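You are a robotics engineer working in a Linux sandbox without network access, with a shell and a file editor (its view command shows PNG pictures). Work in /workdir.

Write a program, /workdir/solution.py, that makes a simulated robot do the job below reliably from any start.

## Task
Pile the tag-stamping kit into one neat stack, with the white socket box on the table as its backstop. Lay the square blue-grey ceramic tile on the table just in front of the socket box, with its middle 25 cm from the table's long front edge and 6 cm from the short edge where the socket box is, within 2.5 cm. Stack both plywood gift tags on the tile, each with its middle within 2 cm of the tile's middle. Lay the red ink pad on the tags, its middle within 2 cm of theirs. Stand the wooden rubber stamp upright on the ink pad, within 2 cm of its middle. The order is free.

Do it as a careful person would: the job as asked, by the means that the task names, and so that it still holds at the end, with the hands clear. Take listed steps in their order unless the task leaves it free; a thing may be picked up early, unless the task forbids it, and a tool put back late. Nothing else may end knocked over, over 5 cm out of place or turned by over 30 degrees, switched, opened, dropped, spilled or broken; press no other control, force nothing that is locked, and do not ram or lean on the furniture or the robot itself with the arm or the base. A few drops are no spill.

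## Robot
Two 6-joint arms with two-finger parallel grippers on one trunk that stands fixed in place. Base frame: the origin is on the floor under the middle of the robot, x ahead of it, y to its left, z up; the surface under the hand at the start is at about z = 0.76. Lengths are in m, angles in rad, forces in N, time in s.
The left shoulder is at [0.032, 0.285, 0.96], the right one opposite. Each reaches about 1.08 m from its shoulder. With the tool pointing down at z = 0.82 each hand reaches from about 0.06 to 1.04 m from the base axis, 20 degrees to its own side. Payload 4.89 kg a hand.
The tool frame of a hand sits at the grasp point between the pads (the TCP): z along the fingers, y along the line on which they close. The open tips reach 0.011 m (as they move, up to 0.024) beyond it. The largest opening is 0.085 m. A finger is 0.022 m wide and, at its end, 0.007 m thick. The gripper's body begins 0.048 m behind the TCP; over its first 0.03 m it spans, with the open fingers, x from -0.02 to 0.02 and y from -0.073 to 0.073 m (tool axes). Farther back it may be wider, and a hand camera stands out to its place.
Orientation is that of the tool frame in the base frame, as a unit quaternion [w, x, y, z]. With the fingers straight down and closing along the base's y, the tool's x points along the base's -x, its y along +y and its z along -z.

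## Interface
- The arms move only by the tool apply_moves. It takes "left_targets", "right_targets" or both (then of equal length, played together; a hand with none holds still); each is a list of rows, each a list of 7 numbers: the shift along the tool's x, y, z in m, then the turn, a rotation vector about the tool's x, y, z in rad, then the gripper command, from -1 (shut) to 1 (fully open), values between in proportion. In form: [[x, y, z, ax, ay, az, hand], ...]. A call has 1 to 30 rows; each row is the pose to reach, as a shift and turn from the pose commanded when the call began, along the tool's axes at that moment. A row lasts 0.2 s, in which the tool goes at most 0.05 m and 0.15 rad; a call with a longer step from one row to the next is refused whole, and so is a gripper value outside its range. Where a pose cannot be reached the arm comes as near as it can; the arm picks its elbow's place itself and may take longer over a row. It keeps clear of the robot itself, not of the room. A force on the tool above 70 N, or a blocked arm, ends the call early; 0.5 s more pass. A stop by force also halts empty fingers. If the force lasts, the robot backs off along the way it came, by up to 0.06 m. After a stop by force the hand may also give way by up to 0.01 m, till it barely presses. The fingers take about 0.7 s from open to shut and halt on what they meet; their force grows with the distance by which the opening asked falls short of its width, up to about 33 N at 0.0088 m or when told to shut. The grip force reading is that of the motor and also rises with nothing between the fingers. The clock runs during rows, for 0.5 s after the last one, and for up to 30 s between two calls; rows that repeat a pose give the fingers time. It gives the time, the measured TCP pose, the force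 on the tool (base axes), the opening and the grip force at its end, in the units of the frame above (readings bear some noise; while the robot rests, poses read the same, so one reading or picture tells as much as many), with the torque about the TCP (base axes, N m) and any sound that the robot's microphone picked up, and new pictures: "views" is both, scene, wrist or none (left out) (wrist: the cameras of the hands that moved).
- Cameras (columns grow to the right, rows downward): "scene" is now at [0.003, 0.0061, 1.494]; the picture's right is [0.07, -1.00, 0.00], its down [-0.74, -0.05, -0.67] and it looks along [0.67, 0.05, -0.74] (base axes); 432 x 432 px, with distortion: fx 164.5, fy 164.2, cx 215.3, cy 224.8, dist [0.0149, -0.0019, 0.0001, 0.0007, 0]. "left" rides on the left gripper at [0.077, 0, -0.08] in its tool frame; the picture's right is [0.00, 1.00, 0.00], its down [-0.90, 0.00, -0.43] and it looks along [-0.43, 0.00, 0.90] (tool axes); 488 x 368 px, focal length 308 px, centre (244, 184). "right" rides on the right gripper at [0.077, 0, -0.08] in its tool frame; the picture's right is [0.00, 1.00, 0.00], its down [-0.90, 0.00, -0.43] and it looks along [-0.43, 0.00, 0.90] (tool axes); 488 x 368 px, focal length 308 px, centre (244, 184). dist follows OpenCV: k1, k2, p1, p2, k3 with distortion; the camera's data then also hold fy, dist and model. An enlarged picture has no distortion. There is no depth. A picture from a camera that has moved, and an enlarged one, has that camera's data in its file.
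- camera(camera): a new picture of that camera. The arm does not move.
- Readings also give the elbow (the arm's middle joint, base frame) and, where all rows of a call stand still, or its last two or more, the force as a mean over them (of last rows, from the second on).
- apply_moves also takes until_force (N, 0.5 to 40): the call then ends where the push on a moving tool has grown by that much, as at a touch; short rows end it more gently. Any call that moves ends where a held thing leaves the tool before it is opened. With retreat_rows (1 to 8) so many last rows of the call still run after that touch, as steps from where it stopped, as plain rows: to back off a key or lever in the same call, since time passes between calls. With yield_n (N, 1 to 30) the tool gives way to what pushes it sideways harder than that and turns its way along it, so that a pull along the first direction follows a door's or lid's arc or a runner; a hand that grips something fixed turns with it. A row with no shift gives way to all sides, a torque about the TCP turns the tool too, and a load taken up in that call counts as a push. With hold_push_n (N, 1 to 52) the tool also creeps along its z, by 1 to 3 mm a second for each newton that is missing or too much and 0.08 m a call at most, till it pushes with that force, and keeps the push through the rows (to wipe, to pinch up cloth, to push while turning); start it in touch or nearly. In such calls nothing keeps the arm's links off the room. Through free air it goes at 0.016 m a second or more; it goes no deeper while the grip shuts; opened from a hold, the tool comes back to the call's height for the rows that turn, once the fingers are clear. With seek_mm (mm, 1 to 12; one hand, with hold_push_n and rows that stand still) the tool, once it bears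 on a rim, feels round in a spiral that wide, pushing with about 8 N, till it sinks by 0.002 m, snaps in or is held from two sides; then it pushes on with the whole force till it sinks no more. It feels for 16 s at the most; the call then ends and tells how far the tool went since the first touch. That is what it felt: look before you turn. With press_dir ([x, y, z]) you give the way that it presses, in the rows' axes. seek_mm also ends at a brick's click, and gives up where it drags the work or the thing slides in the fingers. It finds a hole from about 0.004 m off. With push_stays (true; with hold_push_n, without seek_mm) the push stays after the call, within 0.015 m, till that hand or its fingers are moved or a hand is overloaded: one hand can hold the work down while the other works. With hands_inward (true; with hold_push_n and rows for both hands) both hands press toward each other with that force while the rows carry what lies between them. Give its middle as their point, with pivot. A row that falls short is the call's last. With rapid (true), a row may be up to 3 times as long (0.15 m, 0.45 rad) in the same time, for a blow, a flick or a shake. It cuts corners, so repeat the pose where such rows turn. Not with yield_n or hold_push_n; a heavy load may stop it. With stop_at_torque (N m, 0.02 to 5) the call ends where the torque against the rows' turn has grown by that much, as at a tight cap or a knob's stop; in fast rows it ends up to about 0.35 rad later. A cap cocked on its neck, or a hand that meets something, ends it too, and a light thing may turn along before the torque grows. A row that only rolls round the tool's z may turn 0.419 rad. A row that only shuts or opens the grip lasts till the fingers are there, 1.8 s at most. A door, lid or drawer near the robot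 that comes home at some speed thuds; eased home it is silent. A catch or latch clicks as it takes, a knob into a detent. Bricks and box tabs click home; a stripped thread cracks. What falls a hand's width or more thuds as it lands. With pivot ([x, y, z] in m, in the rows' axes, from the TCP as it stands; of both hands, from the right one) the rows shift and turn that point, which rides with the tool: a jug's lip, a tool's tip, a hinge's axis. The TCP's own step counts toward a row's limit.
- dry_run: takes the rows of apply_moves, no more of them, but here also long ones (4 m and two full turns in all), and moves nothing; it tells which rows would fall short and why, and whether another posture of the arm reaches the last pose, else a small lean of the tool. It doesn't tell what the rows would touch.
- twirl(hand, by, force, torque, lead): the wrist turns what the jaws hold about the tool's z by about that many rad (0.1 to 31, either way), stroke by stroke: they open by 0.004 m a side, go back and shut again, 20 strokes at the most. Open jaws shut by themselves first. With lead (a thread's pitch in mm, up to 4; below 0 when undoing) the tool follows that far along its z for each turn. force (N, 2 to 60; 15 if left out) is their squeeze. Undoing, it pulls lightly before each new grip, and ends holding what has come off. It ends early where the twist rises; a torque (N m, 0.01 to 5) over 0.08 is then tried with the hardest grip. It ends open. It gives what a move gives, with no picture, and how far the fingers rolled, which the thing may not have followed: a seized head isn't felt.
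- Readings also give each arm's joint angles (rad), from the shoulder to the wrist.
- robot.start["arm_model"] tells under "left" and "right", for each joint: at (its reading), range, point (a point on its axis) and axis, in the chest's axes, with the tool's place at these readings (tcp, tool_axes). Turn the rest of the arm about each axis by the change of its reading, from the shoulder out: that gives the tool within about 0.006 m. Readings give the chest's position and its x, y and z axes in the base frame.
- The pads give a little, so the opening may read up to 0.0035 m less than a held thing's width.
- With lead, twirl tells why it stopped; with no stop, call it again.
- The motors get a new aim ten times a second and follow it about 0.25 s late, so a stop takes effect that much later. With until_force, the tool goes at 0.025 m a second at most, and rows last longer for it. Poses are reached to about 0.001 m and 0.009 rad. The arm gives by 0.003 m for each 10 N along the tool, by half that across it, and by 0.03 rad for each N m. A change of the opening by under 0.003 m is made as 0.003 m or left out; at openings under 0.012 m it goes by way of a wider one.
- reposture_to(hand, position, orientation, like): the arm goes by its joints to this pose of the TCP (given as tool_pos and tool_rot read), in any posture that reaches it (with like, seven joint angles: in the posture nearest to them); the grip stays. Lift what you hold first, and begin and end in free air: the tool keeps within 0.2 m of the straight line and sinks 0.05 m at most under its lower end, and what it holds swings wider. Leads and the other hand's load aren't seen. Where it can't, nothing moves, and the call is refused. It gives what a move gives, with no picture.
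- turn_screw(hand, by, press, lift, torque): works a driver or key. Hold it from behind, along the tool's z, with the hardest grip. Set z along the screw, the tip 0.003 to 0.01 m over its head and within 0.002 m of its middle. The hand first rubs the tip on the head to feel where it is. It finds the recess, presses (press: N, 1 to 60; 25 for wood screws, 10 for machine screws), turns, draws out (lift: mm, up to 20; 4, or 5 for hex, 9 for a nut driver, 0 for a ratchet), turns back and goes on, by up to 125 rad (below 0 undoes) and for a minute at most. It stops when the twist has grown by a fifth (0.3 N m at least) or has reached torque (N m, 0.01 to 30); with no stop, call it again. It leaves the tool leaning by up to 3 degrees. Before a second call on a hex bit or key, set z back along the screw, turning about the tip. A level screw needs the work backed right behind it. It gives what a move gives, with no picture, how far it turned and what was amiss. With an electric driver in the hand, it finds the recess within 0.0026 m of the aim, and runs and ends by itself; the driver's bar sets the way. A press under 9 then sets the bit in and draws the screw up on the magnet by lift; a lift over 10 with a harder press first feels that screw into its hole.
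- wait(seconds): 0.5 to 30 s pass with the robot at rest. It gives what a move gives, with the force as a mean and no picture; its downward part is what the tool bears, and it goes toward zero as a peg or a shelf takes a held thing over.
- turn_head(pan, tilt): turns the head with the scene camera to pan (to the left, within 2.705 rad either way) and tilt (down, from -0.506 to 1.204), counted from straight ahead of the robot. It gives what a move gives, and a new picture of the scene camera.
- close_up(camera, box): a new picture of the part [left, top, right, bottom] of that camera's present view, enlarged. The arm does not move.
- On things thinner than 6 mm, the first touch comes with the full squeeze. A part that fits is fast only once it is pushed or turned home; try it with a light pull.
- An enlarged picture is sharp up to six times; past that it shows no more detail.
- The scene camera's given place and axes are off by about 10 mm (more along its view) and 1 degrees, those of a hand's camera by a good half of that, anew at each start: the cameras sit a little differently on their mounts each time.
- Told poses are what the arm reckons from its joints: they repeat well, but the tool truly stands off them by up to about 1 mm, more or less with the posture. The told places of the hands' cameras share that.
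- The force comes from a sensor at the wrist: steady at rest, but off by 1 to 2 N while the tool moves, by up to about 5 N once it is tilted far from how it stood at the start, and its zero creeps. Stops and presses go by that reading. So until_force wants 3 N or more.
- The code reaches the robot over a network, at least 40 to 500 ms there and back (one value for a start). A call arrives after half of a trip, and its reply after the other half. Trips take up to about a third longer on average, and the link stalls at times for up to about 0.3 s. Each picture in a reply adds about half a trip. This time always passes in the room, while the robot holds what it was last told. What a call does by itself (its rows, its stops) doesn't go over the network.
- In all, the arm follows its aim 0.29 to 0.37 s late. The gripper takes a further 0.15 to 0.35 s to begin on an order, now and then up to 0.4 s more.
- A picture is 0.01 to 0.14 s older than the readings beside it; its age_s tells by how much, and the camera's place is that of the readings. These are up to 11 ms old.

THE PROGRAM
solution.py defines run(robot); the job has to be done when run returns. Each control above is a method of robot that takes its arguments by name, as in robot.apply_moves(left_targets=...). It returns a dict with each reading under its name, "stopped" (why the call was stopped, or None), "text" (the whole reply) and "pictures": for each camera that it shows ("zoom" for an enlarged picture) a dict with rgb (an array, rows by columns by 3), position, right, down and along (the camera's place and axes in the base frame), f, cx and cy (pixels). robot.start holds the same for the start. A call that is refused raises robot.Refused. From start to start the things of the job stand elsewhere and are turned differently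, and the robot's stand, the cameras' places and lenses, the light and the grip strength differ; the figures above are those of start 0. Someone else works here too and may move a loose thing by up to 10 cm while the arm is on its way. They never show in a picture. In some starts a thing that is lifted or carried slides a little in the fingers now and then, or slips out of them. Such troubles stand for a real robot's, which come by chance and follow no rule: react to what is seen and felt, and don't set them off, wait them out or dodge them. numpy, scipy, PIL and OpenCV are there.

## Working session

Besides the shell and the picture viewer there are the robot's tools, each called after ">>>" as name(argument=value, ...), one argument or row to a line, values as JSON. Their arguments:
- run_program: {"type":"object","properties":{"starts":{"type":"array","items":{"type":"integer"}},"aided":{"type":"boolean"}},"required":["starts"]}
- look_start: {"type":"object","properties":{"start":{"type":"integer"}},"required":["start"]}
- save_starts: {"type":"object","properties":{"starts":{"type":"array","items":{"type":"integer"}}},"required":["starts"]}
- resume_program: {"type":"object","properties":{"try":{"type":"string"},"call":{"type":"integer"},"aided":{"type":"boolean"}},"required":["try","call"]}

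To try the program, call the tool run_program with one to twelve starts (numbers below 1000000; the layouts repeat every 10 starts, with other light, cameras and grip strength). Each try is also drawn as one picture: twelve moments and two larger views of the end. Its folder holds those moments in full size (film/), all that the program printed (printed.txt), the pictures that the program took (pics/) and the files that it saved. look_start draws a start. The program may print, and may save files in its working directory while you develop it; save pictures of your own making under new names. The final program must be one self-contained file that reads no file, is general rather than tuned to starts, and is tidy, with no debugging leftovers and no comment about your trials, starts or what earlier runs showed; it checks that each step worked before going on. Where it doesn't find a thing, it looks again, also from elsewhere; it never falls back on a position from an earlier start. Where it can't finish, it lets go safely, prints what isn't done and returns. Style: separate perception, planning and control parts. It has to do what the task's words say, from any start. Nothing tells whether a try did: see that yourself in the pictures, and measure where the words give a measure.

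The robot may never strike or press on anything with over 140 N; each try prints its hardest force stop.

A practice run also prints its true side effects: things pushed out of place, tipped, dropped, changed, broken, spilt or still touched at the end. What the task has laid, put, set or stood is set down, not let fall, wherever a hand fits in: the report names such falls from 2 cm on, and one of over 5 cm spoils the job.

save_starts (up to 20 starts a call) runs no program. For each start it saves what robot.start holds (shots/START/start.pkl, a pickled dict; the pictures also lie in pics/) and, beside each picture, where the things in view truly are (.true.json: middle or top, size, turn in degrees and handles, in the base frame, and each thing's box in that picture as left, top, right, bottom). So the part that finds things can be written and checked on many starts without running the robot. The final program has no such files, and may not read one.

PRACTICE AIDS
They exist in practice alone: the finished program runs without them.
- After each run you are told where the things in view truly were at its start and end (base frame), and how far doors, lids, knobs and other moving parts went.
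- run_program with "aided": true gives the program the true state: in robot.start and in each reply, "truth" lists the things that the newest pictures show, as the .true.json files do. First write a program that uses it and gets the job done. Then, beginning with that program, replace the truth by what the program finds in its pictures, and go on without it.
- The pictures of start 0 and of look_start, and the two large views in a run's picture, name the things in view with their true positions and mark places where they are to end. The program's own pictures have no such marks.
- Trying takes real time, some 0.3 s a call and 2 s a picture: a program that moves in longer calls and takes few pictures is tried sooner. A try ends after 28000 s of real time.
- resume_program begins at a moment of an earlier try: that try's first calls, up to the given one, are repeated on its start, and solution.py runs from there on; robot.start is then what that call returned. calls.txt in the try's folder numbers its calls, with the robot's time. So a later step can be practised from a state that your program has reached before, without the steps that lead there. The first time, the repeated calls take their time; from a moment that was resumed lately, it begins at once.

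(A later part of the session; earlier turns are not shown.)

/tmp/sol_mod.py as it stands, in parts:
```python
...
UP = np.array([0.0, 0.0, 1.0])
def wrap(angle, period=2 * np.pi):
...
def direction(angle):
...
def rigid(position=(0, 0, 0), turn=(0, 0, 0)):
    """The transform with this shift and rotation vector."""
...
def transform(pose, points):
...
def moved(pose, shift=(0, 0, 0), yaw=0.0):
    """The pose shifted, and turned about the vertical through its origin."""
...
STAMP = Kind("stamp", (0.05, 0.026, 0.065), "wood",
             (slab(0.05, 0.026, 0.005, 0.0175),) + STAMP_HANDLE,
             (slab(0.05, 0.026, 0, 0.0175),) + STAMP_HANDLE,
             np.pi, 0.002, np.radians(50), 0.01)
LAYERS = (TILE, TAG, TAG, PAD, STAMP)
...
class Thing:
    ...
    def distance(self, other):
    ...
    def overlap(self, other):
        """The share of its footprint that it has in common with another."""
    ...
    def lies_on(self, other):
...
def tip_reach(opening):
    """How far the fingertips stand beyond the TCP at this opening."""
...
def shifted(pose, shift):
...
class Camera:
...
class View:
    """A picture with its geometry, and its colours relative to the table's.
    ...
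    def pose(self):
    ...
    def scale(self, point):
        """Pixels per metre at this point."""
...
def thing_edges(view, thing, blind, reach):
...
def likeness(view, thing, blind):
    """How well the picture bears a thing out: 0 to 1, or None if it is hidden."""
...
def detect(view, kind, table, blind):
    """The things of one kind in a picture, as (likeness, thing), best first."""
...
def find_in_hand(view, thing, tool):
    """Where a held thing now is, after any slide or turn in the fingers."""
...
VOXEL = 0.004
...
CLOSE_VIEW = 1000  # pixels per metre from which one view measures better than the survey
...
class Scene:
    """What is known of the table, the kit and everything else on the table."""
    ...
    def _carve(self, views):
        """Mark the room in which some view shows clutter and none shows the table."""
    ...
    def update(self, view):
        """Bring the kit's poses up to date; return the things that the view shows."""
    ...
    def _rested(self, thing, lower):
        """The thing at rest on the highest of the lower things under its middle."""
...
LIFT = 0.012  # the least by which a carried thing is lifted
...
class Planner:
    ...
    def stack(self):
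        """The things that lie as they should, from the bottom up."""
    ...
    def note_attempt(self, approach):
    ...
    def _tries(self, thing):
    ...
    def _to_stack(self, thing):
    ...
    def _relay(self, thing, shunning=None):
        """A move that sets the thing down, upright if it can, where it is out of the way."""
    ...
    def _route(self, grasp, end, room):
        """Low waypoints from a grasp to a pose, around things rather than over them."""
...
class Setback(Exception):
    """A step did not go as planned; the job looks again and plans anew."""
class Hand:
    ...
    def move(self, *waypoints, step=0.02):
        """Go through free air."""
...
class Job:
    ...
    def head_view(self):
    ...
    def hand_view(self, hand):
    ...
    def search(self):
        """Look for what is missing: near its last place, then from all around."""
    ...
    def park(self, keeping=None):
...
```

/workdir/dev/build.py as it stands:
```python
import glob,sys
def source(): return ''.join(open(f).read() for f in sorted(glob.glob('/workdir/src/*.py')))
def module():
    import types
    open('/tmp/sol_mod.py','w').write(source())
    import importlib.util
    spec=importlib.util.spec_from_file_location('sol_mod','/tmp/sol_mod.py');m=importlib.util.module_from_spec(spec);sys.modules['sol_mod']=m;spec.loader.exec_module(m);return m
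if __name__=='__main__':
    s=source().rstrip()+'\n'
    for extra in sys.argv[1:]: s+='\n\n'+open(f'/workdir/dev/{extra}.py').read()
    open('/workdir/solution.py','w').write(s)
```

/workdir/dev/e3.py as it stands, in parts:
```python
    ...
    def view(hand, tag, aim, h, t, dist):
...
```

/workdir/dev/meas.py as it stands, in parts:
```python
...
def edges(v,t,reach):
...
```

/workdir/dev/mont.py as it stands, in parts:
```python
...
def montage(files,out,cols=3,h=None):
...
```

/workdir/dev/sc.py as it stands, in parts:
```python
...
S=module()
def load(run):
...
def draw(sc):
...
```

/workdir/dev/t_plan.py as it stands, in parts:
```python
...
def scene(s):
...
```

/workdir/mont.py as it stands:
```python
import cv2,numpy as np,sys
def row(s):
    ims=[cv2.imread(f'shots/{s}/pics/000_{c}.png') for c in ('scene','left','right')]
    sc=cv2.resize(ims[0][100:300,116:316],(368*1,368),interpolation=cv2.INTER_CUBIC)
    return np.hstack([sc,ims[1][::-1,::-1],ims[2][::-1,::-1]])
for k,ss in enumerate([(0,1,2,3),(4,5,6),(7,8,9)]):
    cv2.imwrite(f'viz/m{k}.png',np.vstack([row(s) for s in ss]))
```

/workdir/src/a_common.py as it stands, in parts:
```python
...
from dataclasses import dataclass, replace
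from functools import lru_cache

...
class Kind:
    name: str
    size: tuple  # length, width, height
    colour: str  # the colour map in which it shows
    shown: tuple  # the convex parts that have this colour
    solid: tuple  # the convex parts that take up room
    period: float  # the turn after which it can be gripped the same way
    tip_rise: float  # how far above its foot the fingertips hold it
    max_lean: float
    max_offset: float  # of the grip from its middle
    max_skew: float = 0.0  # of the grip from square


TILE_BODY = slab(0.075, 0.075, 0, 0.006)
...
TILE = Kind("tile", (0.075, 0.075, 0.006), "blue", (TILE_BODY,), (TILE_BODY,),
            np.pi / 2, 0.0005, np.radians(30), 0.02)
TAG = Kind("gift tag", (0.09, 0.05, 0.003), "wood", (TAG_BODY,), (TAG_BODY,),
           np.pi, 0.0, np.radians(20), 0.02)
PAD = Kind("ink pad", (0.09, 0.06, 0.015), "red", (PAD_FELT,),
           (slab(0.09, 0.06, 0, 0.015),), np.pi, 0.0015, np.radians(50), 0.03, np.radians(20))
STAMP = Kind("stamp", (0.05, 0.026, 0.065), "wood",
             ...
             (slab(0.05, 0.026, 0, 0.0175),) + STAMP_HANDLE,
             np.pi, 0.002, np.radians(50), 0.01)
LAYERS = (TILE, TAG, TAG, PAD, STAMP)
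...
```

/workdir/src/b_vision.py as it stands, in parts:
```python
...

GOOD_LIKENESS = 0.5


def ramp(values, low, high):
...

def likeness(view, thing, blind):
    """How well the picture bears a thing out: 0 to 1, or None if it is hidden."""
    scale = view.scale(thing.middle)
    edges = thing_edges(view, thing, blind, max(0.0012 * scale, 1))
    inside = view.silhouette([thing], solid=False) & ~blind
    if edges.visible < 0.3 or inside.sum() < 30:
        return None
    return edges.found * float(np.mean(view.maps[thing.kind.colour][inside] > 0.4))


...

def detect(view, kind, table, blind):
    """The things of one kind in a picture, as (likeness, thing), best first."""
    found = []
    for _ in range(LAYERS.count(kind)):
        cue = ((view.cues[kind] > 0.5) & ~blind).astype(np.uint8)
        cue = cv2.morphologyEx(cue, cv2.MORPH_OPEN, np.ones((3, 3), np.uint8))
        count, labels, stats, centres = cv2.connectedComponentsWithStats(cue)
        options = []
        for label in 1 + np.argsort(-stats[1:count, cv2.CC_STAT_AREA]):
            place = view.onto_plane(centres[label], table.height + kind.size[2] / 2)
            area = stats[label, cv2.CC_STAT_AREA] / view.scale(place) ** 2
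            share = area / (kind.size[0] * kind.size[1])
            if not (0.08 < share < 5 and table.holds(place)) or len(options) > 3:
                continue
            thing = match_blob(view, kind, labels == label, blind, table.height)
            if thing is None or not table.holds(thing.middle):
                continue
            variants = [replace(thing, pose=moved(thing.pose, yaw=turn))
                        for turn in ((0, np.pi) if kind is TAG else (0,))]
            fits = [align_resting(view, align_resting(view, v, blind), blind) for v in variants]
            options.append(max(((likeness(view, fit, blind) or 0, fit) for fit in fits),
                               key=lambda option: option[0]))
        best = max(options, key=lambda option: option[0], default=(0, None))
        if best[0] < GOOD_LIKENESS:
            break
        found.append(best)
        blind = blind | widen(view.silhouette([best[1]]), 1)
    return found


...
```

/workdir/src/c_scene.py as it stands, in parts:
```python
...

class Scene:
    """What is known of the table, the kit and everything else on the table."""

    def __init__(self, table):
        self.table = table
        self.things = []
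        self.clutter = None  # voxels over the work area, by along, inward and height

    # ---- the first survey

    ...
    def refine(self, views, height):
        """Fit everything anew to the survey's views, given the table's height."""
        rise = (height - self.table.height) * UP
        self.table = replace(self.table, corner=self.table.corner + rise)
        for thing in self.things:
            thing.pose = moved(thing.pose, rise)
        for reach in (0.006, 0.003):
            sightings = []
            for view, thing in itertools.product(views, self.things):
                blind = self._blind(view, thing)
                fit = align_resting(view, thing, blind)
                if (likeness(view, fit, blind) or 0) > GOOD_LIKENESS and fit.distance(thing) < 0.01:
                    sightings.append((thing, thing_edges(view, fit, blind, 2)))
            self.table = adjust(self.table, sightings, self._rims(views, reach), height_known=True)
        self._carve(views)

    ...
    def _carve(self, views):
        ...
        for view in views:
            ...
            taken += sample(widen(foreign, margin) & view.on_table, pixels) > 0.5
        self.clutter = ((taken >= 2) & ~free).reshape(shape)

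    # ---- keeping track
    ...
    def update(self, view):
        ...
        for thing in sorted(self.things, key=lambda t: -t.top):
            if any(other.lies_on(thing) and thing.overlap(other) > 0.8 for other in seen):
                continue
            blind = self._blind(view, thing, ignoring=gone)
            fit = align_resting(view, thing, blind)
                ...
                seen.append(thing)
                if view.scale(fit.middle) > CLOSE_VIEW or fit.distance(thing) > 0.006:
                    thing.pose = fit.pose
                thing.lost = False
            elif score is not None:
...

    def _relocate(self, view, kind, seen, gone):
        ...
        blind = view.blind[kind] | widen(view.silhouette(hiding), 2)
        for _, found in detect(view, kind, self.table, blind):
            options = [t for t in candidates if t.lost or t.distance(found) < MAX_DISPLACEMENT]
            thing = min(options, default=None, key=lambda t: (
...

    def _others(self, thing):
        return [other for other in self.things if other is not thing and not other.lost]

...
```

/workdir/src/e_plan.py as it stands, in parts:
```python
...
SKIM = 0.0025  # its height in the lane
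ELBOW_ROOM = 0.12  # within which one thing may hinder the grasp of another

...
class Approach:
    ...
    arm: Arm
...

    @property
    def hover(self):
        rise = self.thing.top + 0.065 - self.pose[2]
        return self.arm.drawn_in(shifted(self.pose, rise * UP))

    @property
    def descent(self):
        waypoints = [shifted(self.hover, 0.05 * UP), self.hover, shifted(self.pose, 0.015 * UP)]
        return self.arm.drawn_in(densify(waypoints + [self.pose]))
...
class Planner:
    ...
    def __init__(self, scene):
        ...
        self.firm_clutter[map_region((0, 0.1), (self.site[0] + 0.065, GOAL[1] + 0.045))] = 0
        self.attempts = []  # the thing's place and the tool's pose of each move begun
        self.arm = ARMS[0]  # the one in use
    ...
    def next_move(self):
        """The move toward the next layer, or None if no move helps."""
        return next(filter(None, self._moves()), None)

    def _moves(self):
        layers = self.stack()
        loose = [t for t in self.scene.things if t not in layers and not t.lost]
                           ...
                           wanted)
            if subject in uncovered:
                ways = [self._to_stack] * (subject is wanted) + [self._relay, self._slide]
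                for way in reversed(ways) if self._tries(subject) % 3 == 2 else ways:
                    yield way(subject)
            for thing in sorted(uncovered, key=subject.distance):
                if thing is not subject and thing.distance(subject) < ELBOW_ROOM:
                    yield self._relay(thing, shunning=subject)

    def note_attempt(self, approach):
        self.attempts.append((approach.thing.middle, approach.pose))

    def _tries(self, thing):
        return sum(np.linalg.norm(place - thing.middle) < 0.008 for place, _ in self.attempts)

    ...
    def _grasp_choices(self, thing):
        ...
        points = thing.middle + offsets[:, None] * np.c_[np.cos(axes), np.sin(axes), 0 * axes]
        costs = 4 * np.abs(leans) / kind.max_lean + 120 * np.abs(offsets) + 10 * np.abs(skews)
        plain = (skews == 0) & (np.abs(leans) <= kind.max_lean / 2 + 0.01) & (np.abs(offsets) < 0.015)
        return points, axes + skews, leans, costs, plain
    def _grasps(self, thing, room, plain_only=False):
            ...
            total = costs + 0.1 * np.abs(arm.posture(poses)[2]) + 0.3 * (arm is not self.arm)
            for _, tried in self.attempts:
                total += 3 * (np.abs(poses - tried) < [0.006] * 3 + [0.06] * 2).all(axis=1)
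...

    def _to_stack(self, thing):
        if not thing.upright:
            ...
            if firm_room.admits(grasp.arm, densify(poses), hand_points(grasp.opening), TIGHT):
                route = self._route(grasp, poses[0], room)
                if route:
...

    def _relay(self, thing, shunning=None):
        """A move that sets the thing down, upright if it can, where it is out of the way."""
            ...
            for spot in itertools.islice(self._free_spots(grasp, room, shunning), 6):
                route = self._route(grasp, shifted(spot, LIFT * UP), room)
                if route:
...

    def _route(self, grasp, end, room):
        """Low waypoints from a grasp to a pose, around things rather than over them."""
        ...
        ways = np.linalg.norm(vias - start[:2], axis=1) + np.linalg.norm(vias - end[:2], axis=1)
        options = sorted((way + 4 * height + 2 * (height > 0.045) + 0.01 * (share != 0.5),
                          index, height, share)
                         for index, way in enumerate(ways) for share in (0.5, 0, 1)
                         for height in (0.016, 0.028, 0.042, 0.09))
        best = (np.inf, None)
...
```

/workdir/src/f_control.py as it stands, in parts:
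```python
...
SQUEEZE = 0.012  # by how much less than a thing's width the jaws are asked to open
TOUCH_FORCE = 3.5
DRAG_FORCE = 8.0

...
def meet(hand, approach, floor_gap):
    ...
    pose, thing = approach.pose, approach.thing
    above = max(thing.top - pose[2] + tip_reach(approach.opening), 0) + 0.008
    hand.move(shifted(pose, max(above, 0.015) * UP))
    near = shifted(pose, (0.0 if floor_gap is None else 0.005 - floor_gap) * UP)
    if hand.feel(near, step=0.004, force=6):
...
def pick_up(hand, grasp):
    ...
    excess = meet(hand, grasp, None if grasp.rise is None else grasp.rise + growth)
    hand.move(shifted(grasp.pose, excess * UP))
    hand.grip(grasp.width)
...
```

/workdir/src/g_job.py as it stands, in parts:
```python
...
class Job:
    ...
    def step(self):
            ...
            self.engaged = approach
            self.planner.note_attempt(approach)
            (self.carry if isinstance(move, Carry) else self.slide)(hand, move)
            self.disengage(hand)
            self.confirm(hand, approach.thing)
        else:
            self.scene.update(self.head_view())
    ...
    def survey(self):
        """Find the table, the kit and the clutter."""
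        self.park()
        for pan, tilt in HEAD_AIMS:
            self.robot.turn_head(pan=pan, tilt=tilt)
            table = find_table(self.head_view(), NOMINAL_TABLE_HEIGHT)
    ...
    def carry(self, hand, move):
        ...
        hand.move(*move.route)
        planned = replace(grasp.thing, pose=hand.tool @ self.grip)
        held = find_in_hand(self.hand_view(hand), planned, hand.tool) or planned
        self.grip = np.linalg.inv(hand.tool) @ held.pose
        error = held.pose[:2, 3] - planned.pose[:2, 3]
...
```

View /workdir/viz/a.png

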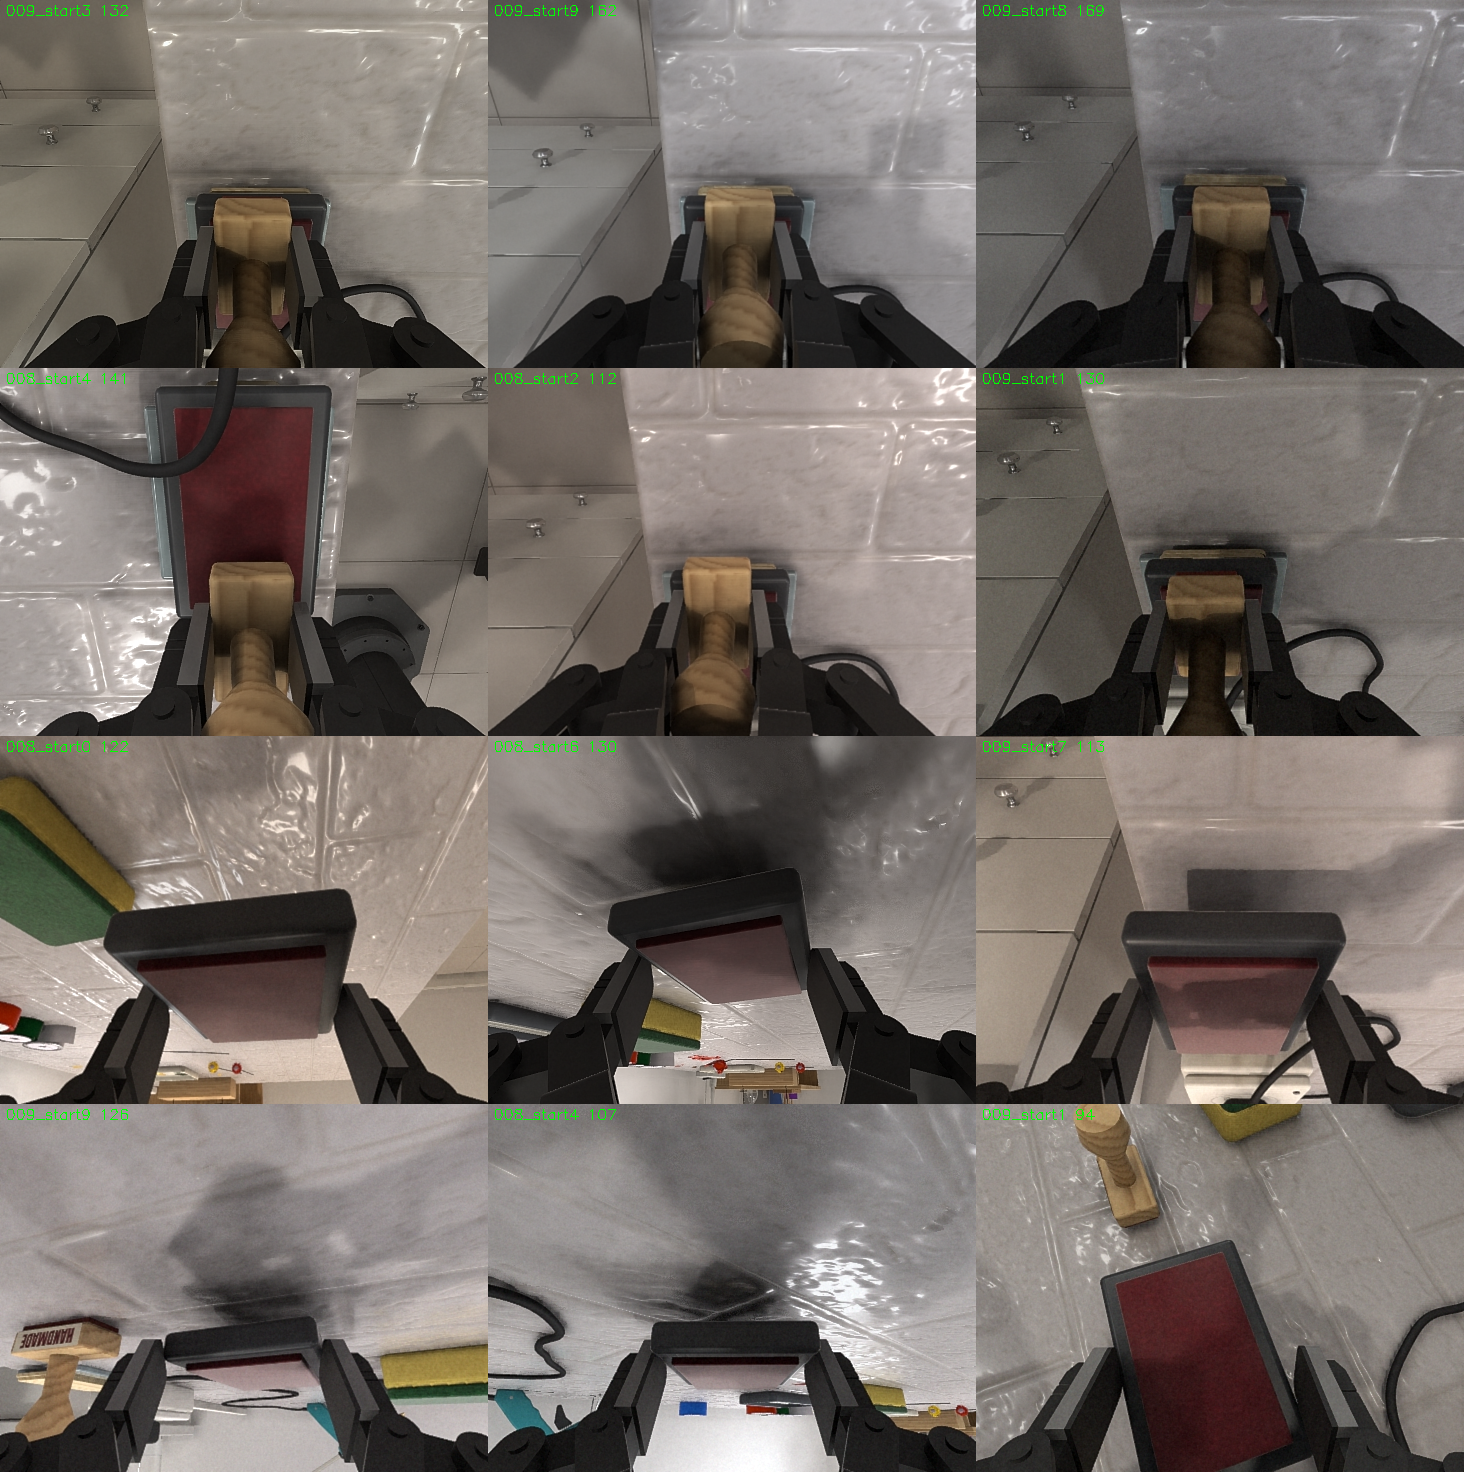

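```bash
cd /workdir && ls start0/pics shots/0 shots/0/pics runs/008_start0 runs/008_start0/film; grep -il goal -r start0 shots/0 runs/008_start0/*.txt | head; cat dev/layouts.py
```

```text
runs/008_start0:
calls.txt
film
film.png
log.pkl
pics
printed.txt
scene.pkl
solution.py

runs/008_start0/film:
00_0s.png
01_21s.png
02_37s.png
03_68s.png
04_107s.png
05_135s.png
06_159s.png
07_204s.png
08_242s.png
09_303s.png
10_358s.png
11_429s.png

shots/0:
pics
start.pkl

shots/0/pics:
000_left.json
000_left.png
000_left.true.json
000_right.json
000_right.png
000_right.true.json
000_scene.json
000_scene.png
000_scene.true.json

start0/pics:
000_left.json
000_left.png
000_right.json
000_right.png
000_scene.json
000_scene.png
import json,numpy as np,pickle
A=np.array([1,1,0])/2**.5;B=np.array([1,-1,0])/2**.5
def layout(s):
    th={}
    for c in ('scene','left','right'):
        for t in json.load(open(f'shots/{s}/pics/000_{c}.true.json'))['things']:
            th[(t['name'],tuple(t.get('centre',t.get('top'))))]=t
    tb=[t for t in th.values() if 'table' in t['name']][0]
    C=np.array(tb['top'])-.7*A-.385*B
    return C,[t for t in th.values() if t['name'] in('drip tile','plywood gift tag','ink pad','rubber stamp')],th
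if __name__=='__main__':
  for s in range(10):
    C,T,_=layout(s)
    print(s,C[:2].round(3),' '.join('%s(%.3f,%.3f)'%(t['name'].split()[-1],(t['centre']-C)@A,(t['centre']-C)@B) for t in sorted(T,key=lambda t:t['name'])))
```

View /workdir/start0/pics/000_right.png

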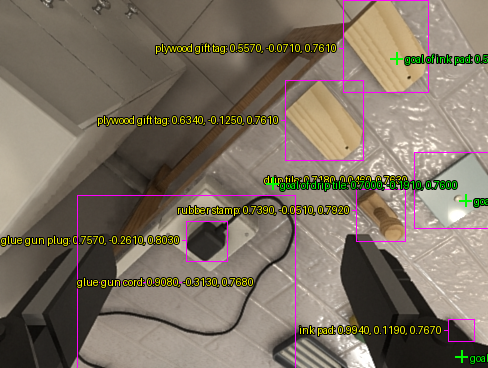

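```bash
cd /workdir && cat > dev/t_track.py <<'E'
"""Run Scene.update on logged pictures, from the true state (optionally with one thing displaced)."""
import sys,pickle,time,numpy as np,cv2
from multiprocessing import Pool
from lg import load
from sc import S,load as loadsc
from scipy.spatial.transform import Rotation as R
K={'drip tile':S.TILE,'plywood gift tag':S.TAG,'ink pad':S.PAD,'rubber stamp':S.STAMP}
def cams(run):
    return {k:S.Camera(**v) for k,v in pickle.load(open(f'runs/{run}/scene.pkl','rb'))[3].items()}
def views(run):
    """(index, view, true things, held, side)"""
    L=load(run);sc=loadsc(run);C=cams(run);state={};things=sc.things;opening={'left':1,'right':1}
    for i,e in enumerate(L):
        r=e['r'];state.update({k:v for k,v in r.items() if k.startswith(('left_','right_'))})
        if not r.get('pictures') or i==0 or 'scene' in r['pictures']: continue
        for k in K:
            tr=[t for t in r['truth'] if t['name']==k];mine=[t for t in things if t.kind is K[k]]
            if len(tr)==2 and sum(np.linalg.norm(a['centre']-b.middle) for a,b in zip(tr,mine))>sum(np.linalg.norm(a['centre']-b.middle) for a,b in zip(tr[::-1],mine)): tr=tr[::-1]
            if len(tr)==1: mine=[min(mine,key=lambda m:np.linalg.norm(m.middle-tr[0]['centre']))]
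            for t,m in zip(tr,mine):
                yaw=np.radians(t['yaw'])
                if m.kind is S.TAG: yaw+=np.pi
                m.pose=S.rigid(np.array(t['centre'])-m.kind.size[2]/2*S.UP,yaw*S.UP)
        (name,p),=r['pictures'].items()
        if name=='zoom': v=S.View(p,C['scene'],sc.table);held=False
        else:
            w,x,y,z=state[name+'_tool_rot'];tool=S.rigid(state[name+'_tool_pos'],R.from_quat([x,y,z,w]).as_rotvec())
            v=S.View(p,C[name],sc.table,(tool,state[name+'_width']));held=state[name+'_grasp_force']>8
        yield i,v,sc,held,name
def one(run):
    out=[];n=0;rng=np.random.default_rng(1)
    for i,v,sc,held,name in views(run):
        if held or i<29: continue
        s2=S.Scene(sc.table);s2.things=[S.Thing(t.kind,S.moved(t.pose,np.r_[rng.normal(0,.001,2),0])) for t in sc.things]
        for t in sorted(s2.things,key=lambda t:t.bottom): t.pose=s2._rested(t,[o for o in s2.things if o.bottom<t.bottom-.001]).pose
        if MODE=='move':
            c=[k for k,t in enumerate(sc.things) if not any(o.lies_on(t) for o in sc.things) and (S.likeness(v,t,v.blind[t.kind]) or 0)>.5 and S.thing_edges(v,t,v.blind[t.kind],2).visible>.75]
            if not c: continue
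            k=rng.choice(c);d=rng.uniform(.01,.1);t=s2.things[k]
            t.pose=S.moved(t.pose,d*S.direction(rng.uniform(0,6.3)),rng.normal(0,.3))
            if any(t.overlap(o)>0 for o in s2.things if o is not t) and not any(sc.things[k].overlap(o)>0 for o in sc.things if o is not sc.things[k]): continue
            t.pose=s2._rested(t,[o for o in s2.things if o is not t and S.LAYERS.index(o.kind)<=S.LAYERS.index(t.kind)]).pose
        n+=1
        seen=s2.update(v)
        for j,a in enumerate(s2.things):
            b=min((t for t in sc.things if t.kind is a.kind),key=lambda t:np.linalg.norm(t.middle-a.middle))
            e=np.linalg.norm(a.middle-b.middle);y=np.degrees(S.wrap(a.yaw-b.yaw,a.kind.period))
            if e>(.005 if name!='zoom' else .008) or abs(y)>8 or not a.upright: out.append('%s #%d %s %s e%s y%.0f %s %s'%(run,i,name,a.kind.name,((a.middle-b.middle)*1000).round(),y,'seen' if a in seen else '','(moved %.0f)'%(d*1000) if MODE=='move' and j==k else ''))
    return n,out
if __name__=='__main__':
    MODE=sys.argv[1]
    with Pool(2) as p: res=p.map(one,sys.argv[2:],1)
    for n,o in res:
        for l in o: print(l)
    print(sum(n for n,o in res),'views',sum(len(o) for n,o in res),'errors')
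E
export R="008_start0 008_start2 008_start4 008_start6 009_start1 009_start3 009_start5 009_start7 009_start8 009_start9"; echo $R > dev/runs.txt; time OMP_NUM_THREADS=1 python3 dev/t_track.py still $R; time OMP_NUM_THREADS=1 python3 dev/t_track.py move $R
```

```text
008_start0 #44 right stamp e[-1. 17.  0.] y-89 seen 
008_start4 #39 left gift tag e[ 1. -4.  0.] y-8 seen 
009_start1 #46 right gift tag e[-7. -8.  1.] y-0 seen 
009_start5 #118 left gift tag e[-6. 15.  3.] y3 seen 
009_start8 #121 right gift tag e[-5.  5.  1.] y1 seen 
009_start9 #131 left tile e[-5.  1. -0.] y1 seen 
230 views 6 errors
008_start0 #44 right stamp e[-1. 17.  0.] y-89 seen 
008_start0 #110 right gift tag e[ 3. 21.  0.] y19  (moved 21)
008_start2 #83 left gift tag e[-22. -42.  -6.] y-18  (moved 48)
008_start4 #95 right gift tag e[-65.  53.  -6.] y-37  (moved 86)
008_start4 #149 left stamp e[-22.   7.   1.] y15  (moved 20)
008_start6 #118 right gift tag e[-15.  -9.   2.] y2  (moved 18)
009_start1 #46 right gift tag e[-7. -8.  1.] y0 seen 
009_start1 #66 zoom stamp e[38.  5.  1.] y-48 seen (moved 46)
009_start1 #82 right gift tag e[-67.  18.  -8.] y11  (moved 70)
009_start1 #86 zoom gift tag e[58. -9. -5.] y-7  (moved 62)
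009_start3 #103 right gift tag e[43. -6. -2.] y-0  (moved 45)
009_start5 #97 right gift tag e[44. -7. -9.] y-0  (moved 45)
009_start5 #118 left gift tag e[-6. 15.  3.] y3 seen 
009_start7 #101 right gift tag e[-66.  54.  -8.] y-37  (moved 86)
009_start8 #50 zoom ink pad e[  9. -26.   1.] y-9  (moved 27)
009_start8 #121 right gift tag e[-5.  5.  1.] y1 seen 
009_start8 #139 right gift tag e[-5.  6.  4.] y1 seen (moved 20)
009_start9 #114 right gift tag e[-13. -14.   3.] y2  (moved 18)
211 views 18 errors
real	0m20.292s
user	0m37.256s
sys	0m1.325s

real	0m36.482s
user	1m6.449s
sys	0m1.377s
```

```bash
cd /workdir && cat > dev/show.py <<'E'
import sys,numpy as np,cv2
from lg import load
from mont import montage
ims=[]
for a in sys.argv[2:]:
    run,i=a.split(':');i=int(i)
    p=list(load(run)[i]['r']['pictures'].values())[0]
    im=np.ascontiguousarray(p['rgb'][:,:,::-1]);cv2.putText(im,a,(5,15),0,.5,(0,255,0));ims.append(im)
montage(ims,'viz/a.png',int(sys.argv[1]))
E
python3 dev/show.py 3 008_start0:44 008_start4:39 009_start1:46 009_start5:118 009_start8:121 009_start9:131 008_start4:149 009_start1:66 009_start8:178 008_start6:118 009_start8:50 009_start3:140
```

```text
(no output)
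```

View /workdir/viz/a.png

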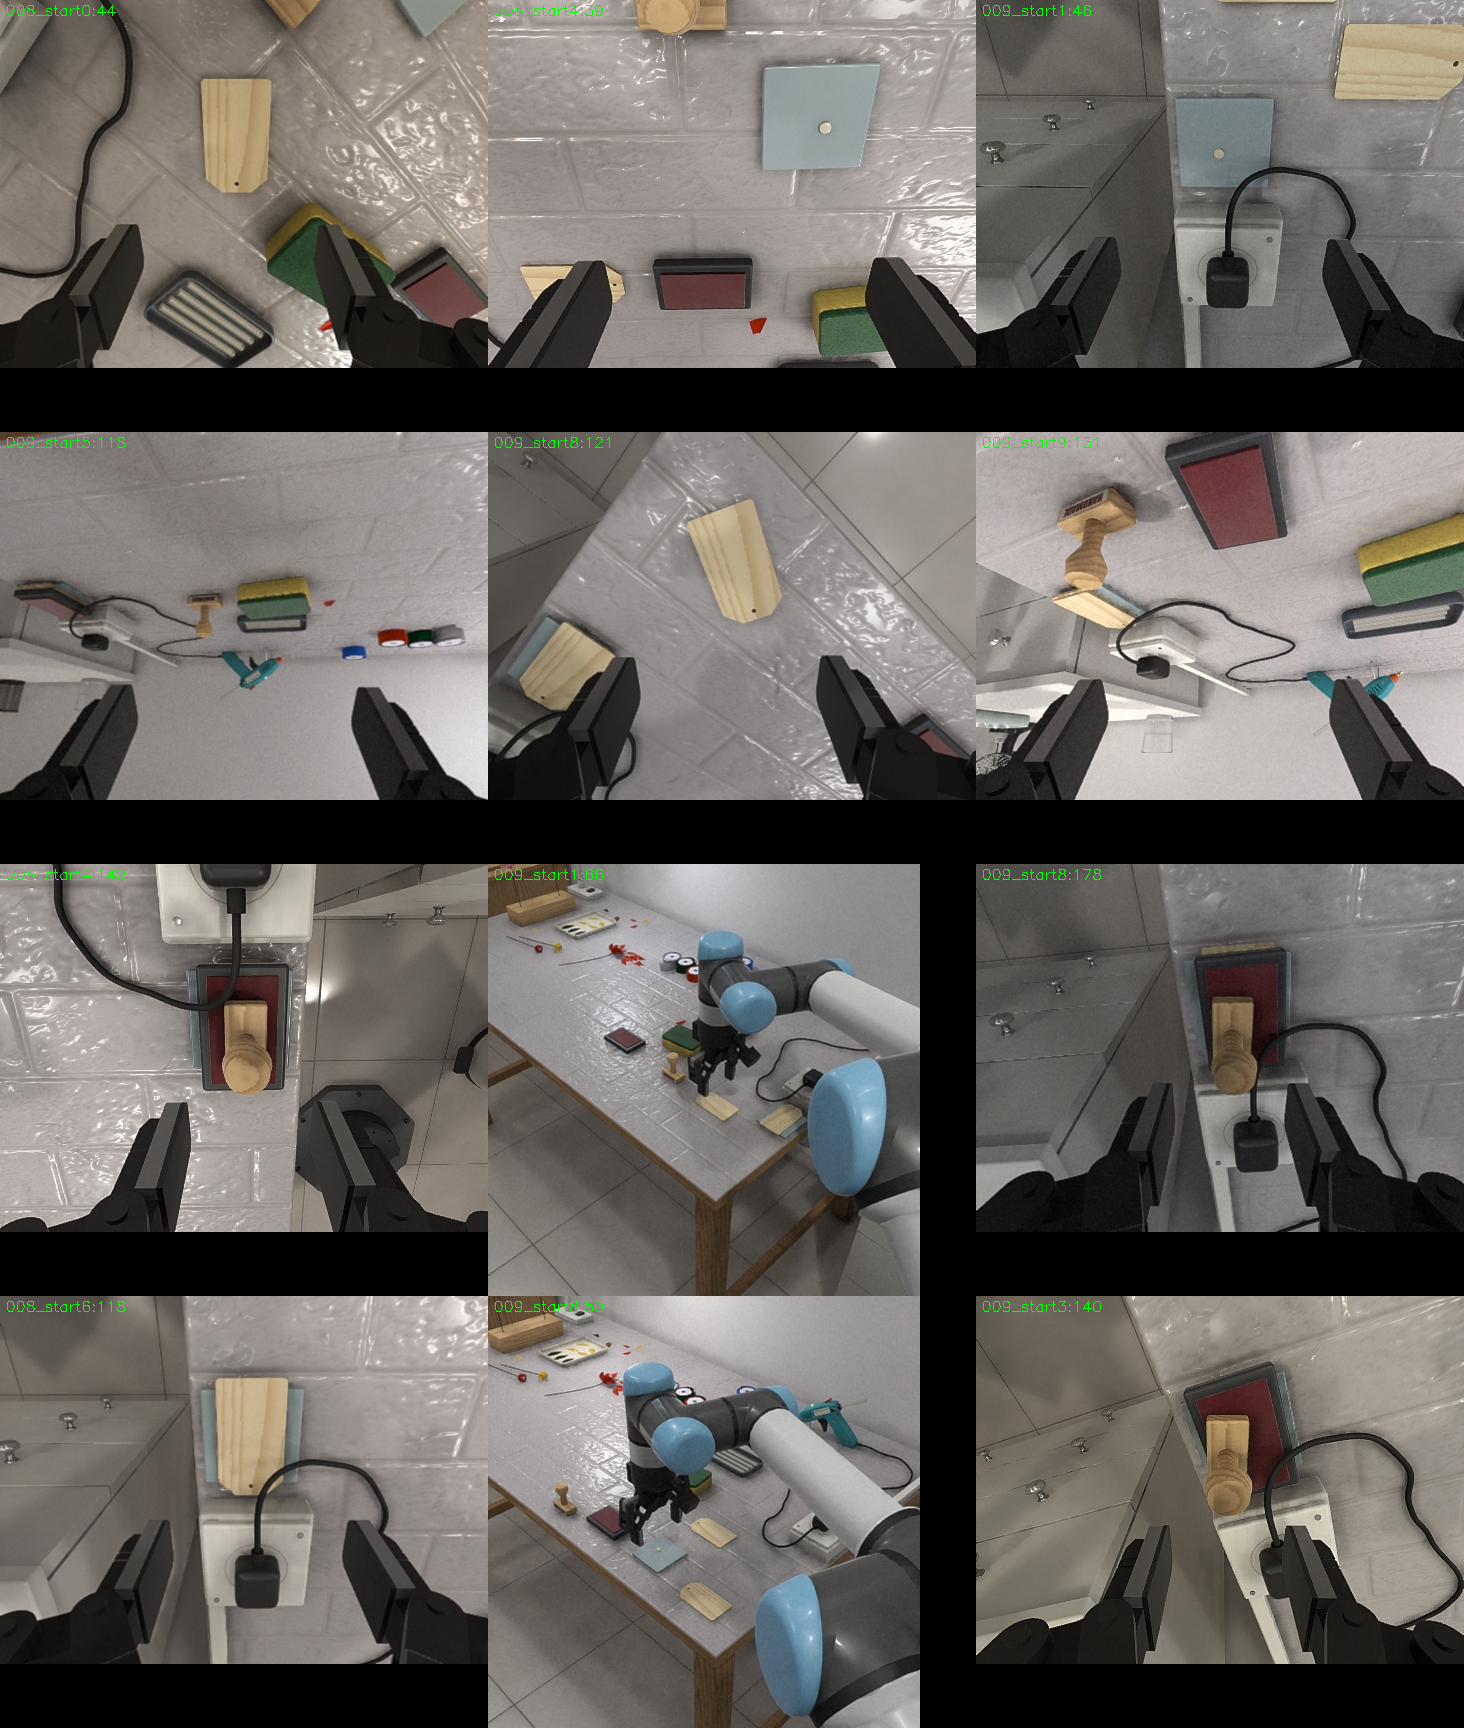

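```bash
cd /workdir && cp -r src /tmp/src_v1 && python3 - <<'E'
import re
def sub(f,a,b,n=1):
    p=f'src/{f}.py';s=open(p).read();assert s.count(a)>=1,(f,a);assert n==0 or s.count(a)==n,(f,a,s.count(a));open(p,'w').write(s.replace(a,b))
# kinds
sub('a_common','''    max_skew: float = 0.0  # of the grip from square
''','''    max_skew: float = 0.0  # of the grip from square
    best_lean: float = 0.0
''')
sub('a_common','''           np.pi, 0.0, np.radians(20), 0.02)''','''           np.pi, 0.0, np.radians(30), 0.02, best_lean=np.radians(10))''')
sub('a_common','np.pi, 0.0015, np.radians(50), 0.03','np.pi, 0.0025, np.radians(50), 0.03')
sub('a_common','np.pi, 0.002, np.radians(50), 0.01)','np.pi, 0.003, np.radians(50), 0.01)')
sub('a_common','np.pi / 2, 0.0005, np.radians(30)','np.pi / 2, 0.001, np.radians(30)')
sub('e_plan','''        costs = 4 * np.abs(leans) / kind.max_lean + 120 * np.abs(offsets) + 10 * np.abs(skews)
''','''        costs = (4 * np.abs(np.abs(leans) - kind.best_lean) / kind.max_lean + 0.2 * (leans < 0)
                 + 120 * np.abs(offsets) + 10 * np.abs(skews))
''')
# vision
sub('b_vision','''def likeness(view, thing, blind):
    """How well the picture bears a thing out: 0 to 1, or None if it is hidden."""''','''def likeness(view, thing, blind, in_sight=PARTLY):
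    """How well the picture bears a thing out: 0 to 1, or None if too little is in sight."""''')
sub('b_vision','if edges.visible < 0.3 or','if edges.visible < in_sight or')
sub('b_vision','''GOOD_LIKENESS = 0.5
''','''GOOD_LIKENESS = 0.5
PARTLY, MOSTLY = 0.3, 0.6  # shares of an outline that are in sight
''')
sub('b_vision','def detect(view, kind, table, blind):','def detect(view, kind, table, blind, in_sight=PARTLY):')
sub('b_vision','(likeness(view, fit, blind) or 0, fit) for fit in fits','(likeness(view, fit, blind, in_sight) or 0, fit) for fit in fits')
sub('c_scene','''        self.clutter = ((taken >= 2) & ~free).reshape(shape)
''','''        for thing in self.things:
            local = transform(np.linalg.inv(thing.pose), points) - thing.kind.size[2] / 2 * UP
            free |= np.all(np.abs(local) < np.array(thing.kind.size) / 2 + 2 * VOXEL, axis=-1)
        self.clutter = without_specks(((taken >= 2) & ~free).reshape(shape))
''')
sub('c_scene','''class Scene:
''','''def without_specks(voxels):
    """The voxels without small clusters that hang in the air."""
    labels, _ = ndimage.label(ndimage.maximum_filter(voxels, 3), np.ones((3, 3, 3)))
    real = np.bincount(labels[voxels], minlength=labels.max() + 1) > 300
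    real[labels[..., 0][voxels[..., 0]]] = True
    return voxels & real[labels]


class Scene:
''')
sub('c_scene','''            if any(other.lies_on(thing) and thing.overlap(other) > 0.8 for other in seen):
                continue
''','''            if self._buried(thing, gone):
                continue
''')
sub('c_scene','''                if view.scale(fit.middle) > CLOSE_VIEW or fit.distance(thing) > 0.006:
                    thing.pose = fit.pose
''','''                telling = view.scale(fit.middle) > CLOSE_VIEW or fit.distance(thing) > 0.006
                if thing.lost or telling and likeness(view, fit, blind, MOSTLY):
                    thing.pose = fit.pose
''')
sub('c_scene','''        for _, found in detect(view, kind, self.table, blind):
''','''        needed = unknown or any(t.lost for t in mine)
        for _, found in detect(view, kind, self.table, blind, PARTLY if needed else MOSTLY):
''')
sub('c_scene','''    def _others(self, thing):
''','''    def has_changed(self, view):
        """Whether a view shows some of the kit in a new place; the model stays as it is."""
        trial = Scene(self.table)
        trial.things = [replace(thing) for thing in self.things]
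        trial.update(view)
        return any(old.distance(new) > 0.01 for old, new in zip(self.things, trial.things))

    def _buried(self, thing, gone):
        return any(other not in gone and other.lies_on(thing) and thing.overlap(other) > 0.8
                   for other in self._others(thing))

    def _others(self, thing):
''')
# plan
sub('e_plan','''    @property
    def descent(self):''','''    @property
    def poised(self):
        """The pose from which the last stretch down is made by touch."""
        above = self.thing.top - self.pose[2] + tip_reach(self.opening) + 0.008
        return shifted(self.pose, max(above, 0.015) * UP)

    @property
    def descent(self):''')
sub('e_plan','''        return next(filter(None, self._moves()), None)

    def _moves(self):
''','''        moves = itertools.chain(self._moves(LOW_CARRIES), self._moves(HIGH_CARRIES))
        return next(filter(None, moves), None)

    def _moves(self, heights):
''')
sub('e_plan','''            if subject in uncovered:
                ways = [self._to_stack] * (subject is wanted) + [self._relay, self._slide]
                for way in reversed(ways) if self._tries(subject) % 3 == 2 else ways:
                    yield way(subject)
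''','''            if sum(tried is subject for tried, _, _ in self.attempts) >= PATIENCE:
                heights = LOW_CARRIES + HIGH_CARRIES
            if subject in uncovered:
                ways = [partial(self._to_stack, subject, heights)] * (subject is wanted)
                ways += [partial(self._relay, subject, heights), partial(self._slide, subject)]
                for way in reversed(ways) if self._tries(subject) % 3 == 2 else ways:
                    yield way()
''')
sub('e_plan','yield self._relay(thing, shunning=subject)','yield self._relay(thing, heights, shunning=subject)')
sub('e_plan','self.attempts.append((approach.thing.middle, approach.pose))','self.attempts.append((approach.thing, approach.thing.middle, approach.pose))')
sub('e_plan','for place, _ in self.attempts','for _, place, _ in self.attempts')
sub('e_plan','for _, tried in self.attempts:','for _, _, tried in self.attempts:')
sub('e_plan',"# the thing's place and the tool's pose of each move begun","# the thing, its place and the tool's pose of each move begun")
sub('e_plan','def _to_stack(self, thing):','def _to_stack(self, thing, heights):')
sub('e_plan','self._route(grasp, poses[0], room)','self._route(grasp, poses[0], room, heights)')
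sub('e_plan','def _relay(self, thing, shunning=None):','def _relay(self, thing, heights, shunning=None):')
sub('e_plan','self._route(grasp, shifted(spot, LIFT * UP), room)','self._route(grasp, shifted(spot, LIFT * UP), room, heights)')
sub('e_plan','def _route(self, grasp, end, room):','def _route(self, grasp, end, room, heights):')
sub('e_plan','''way + 4 * height + 2 * (height > 0.045) + 0.01 * (share != 0.5),
                          index, height, share)''','''way + 10 * height + 0.01 * (share != 0.5), index, height, share)''')
sub('e_plan','for height in (0.016, 0.028, 0.042, 0.09))','for height in heights)')
sub('e_plan','''ELBOW_ROOM = 0.12''','''LOW_CARRIES = (0.016, 0.028, 0.042)  # heights from which a slip does no harm
HIGH_CARRIES = (0.09,)
PATIENCE = 4  # moves of one thing after which it may also be carried high
ELBOW_ROOM = 0.12''')
sub('a_common','from functools import lru_cache','from functools import lru_cache, partial')
# control
sub('f_control','''    above = max(thing.top - pose[2] + tip_reach(approach.opening), 0) + 0.008
    hand.move(shifted(pose, max(above, 0.015) * UP))
''','')
sub('f_control','''    hand.move(shifted(grasp.pose, excess * UP))''','''    hand.move(shifted(grasp.pose, (excess - SEATING) * UP))''')
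sub('f_control','''TOUCH_FORCE = 3.5
''','''SEATING = 0.001  # by which the fingertips are pressed home, to get low on a thin edge
TOUCH_FORCE = 3.5
''')
sub('g_job','''            self.planner.note_attempt(approach)
''','''            self.planner.note_attempt(approach)
            hand.move(approach.poised)
            if self.scene.has_changed(self.hand_view(hand)):
                raise Setback("something has been moved")
''')
sub('g_job','''        self.park()
        self.scene.update(self.head_view())
        self.finished''','''        stamp = self.planner.stack()[-1]
        self.park()
        stamp.lost = stamp not in self.scene.update(self.head_view())
        if stamp.lost:
            self.search()
            self.park()
        self.finished''')
sub('g_job','''        planned = replace(grasp.thing, pose=hand.tool @ self.grip)
        held = find_in_hand(self.hand_view(hand), planned, hand.tool) or planned
''','''        held = planned = replace(grasp.thing, pose=hand.tool @ self.grip)
        if planned.kind is not STAMP:  # the fingers shade too much of it
            held = find_in_hand(self.hand_view(hand), planned, hand.tool) or planned
''')
E
cat > dev/recarve.py <<'E'
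import sys,pickle,numpy as np,itertools,copy
from t_track import *
from sc import draw
from mont import montage
ims=[]
for run in sys.argv[1:]:
    sc0=loadsc(run)
    V=[v for i,v,*_ in itertools.islice(views(run),11)][1:]
    sc0._carve(V)
    d=list(pickle.load(open(f'runs/{run}/scene.pkl','rb')));d[1]=sc0.clutter;pickle.dump(tuple(d),open(f'runs/{run}/scene.pkl','wb'))
    ims.append(cv2.resize(draw(sc0),None,fx=.7,fy=.7,interpolation=cv2.INTER_NEAREST))
montage(ims,'viz/a.png',3)
E
R=$(cat dev/runs.txt); python3 dev/recarve.py $R; OMP_NUM_THREADS=1 python3 dev/t_track.py still $R;  OMP_NUM_THREADS=1 python3 dev/t_track.py move $R
```

```text
230 views 0 errors
008_start0 #110 right gift tag e[ 3. 21.  0.] y19  (moved 21)
008_start2 #83 left gift tag e[-22. -42.  -6.] y-18  (moved 48)
008_start4 #95 right gift tag e[-65.  53.  -6.] y-37  (moved 86)
008_start4 #149 left stamp e[-22.   7.   1.] y15  (moved 20)
008_start6 #118 right gift tag e[-15.  -9.   2.] y2  (moved 18)
009_start1 #66 zoom stamp e[38.  5.  1.] y-48 seen (moved 46)
009_start1 #82 right gift tag e[-67.  18.  -8.] y11  (moved 70)
009_start1 #86 zoom gift tag e[58. -9. -5.] y-7  (moved 62)
009_start3 #103 right gift tag e[43. -6. -2.] y-0  (moved 45)
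009_start5 #97 right gift tag e[44. -7. -9.] y-0  (moved 45)
009_start7 #31 zoom stamp e[-28.  51.   1.] y-3  (moved 58)
009_start7 #101 right gift tag e[-66.  54.  -8.] y-37  (moved 86)
009_start8 #50 zoom ink pad e[  9. -26.   1.] y-9  (moved 27)
009_start8 #139 right gift tag e[-5.  6.  4.] y1 seen (moved 20)
009_start9 #114 right gift tag e[-13. -14.   3.] y2  (moved 18)
211 views 15 errors
```

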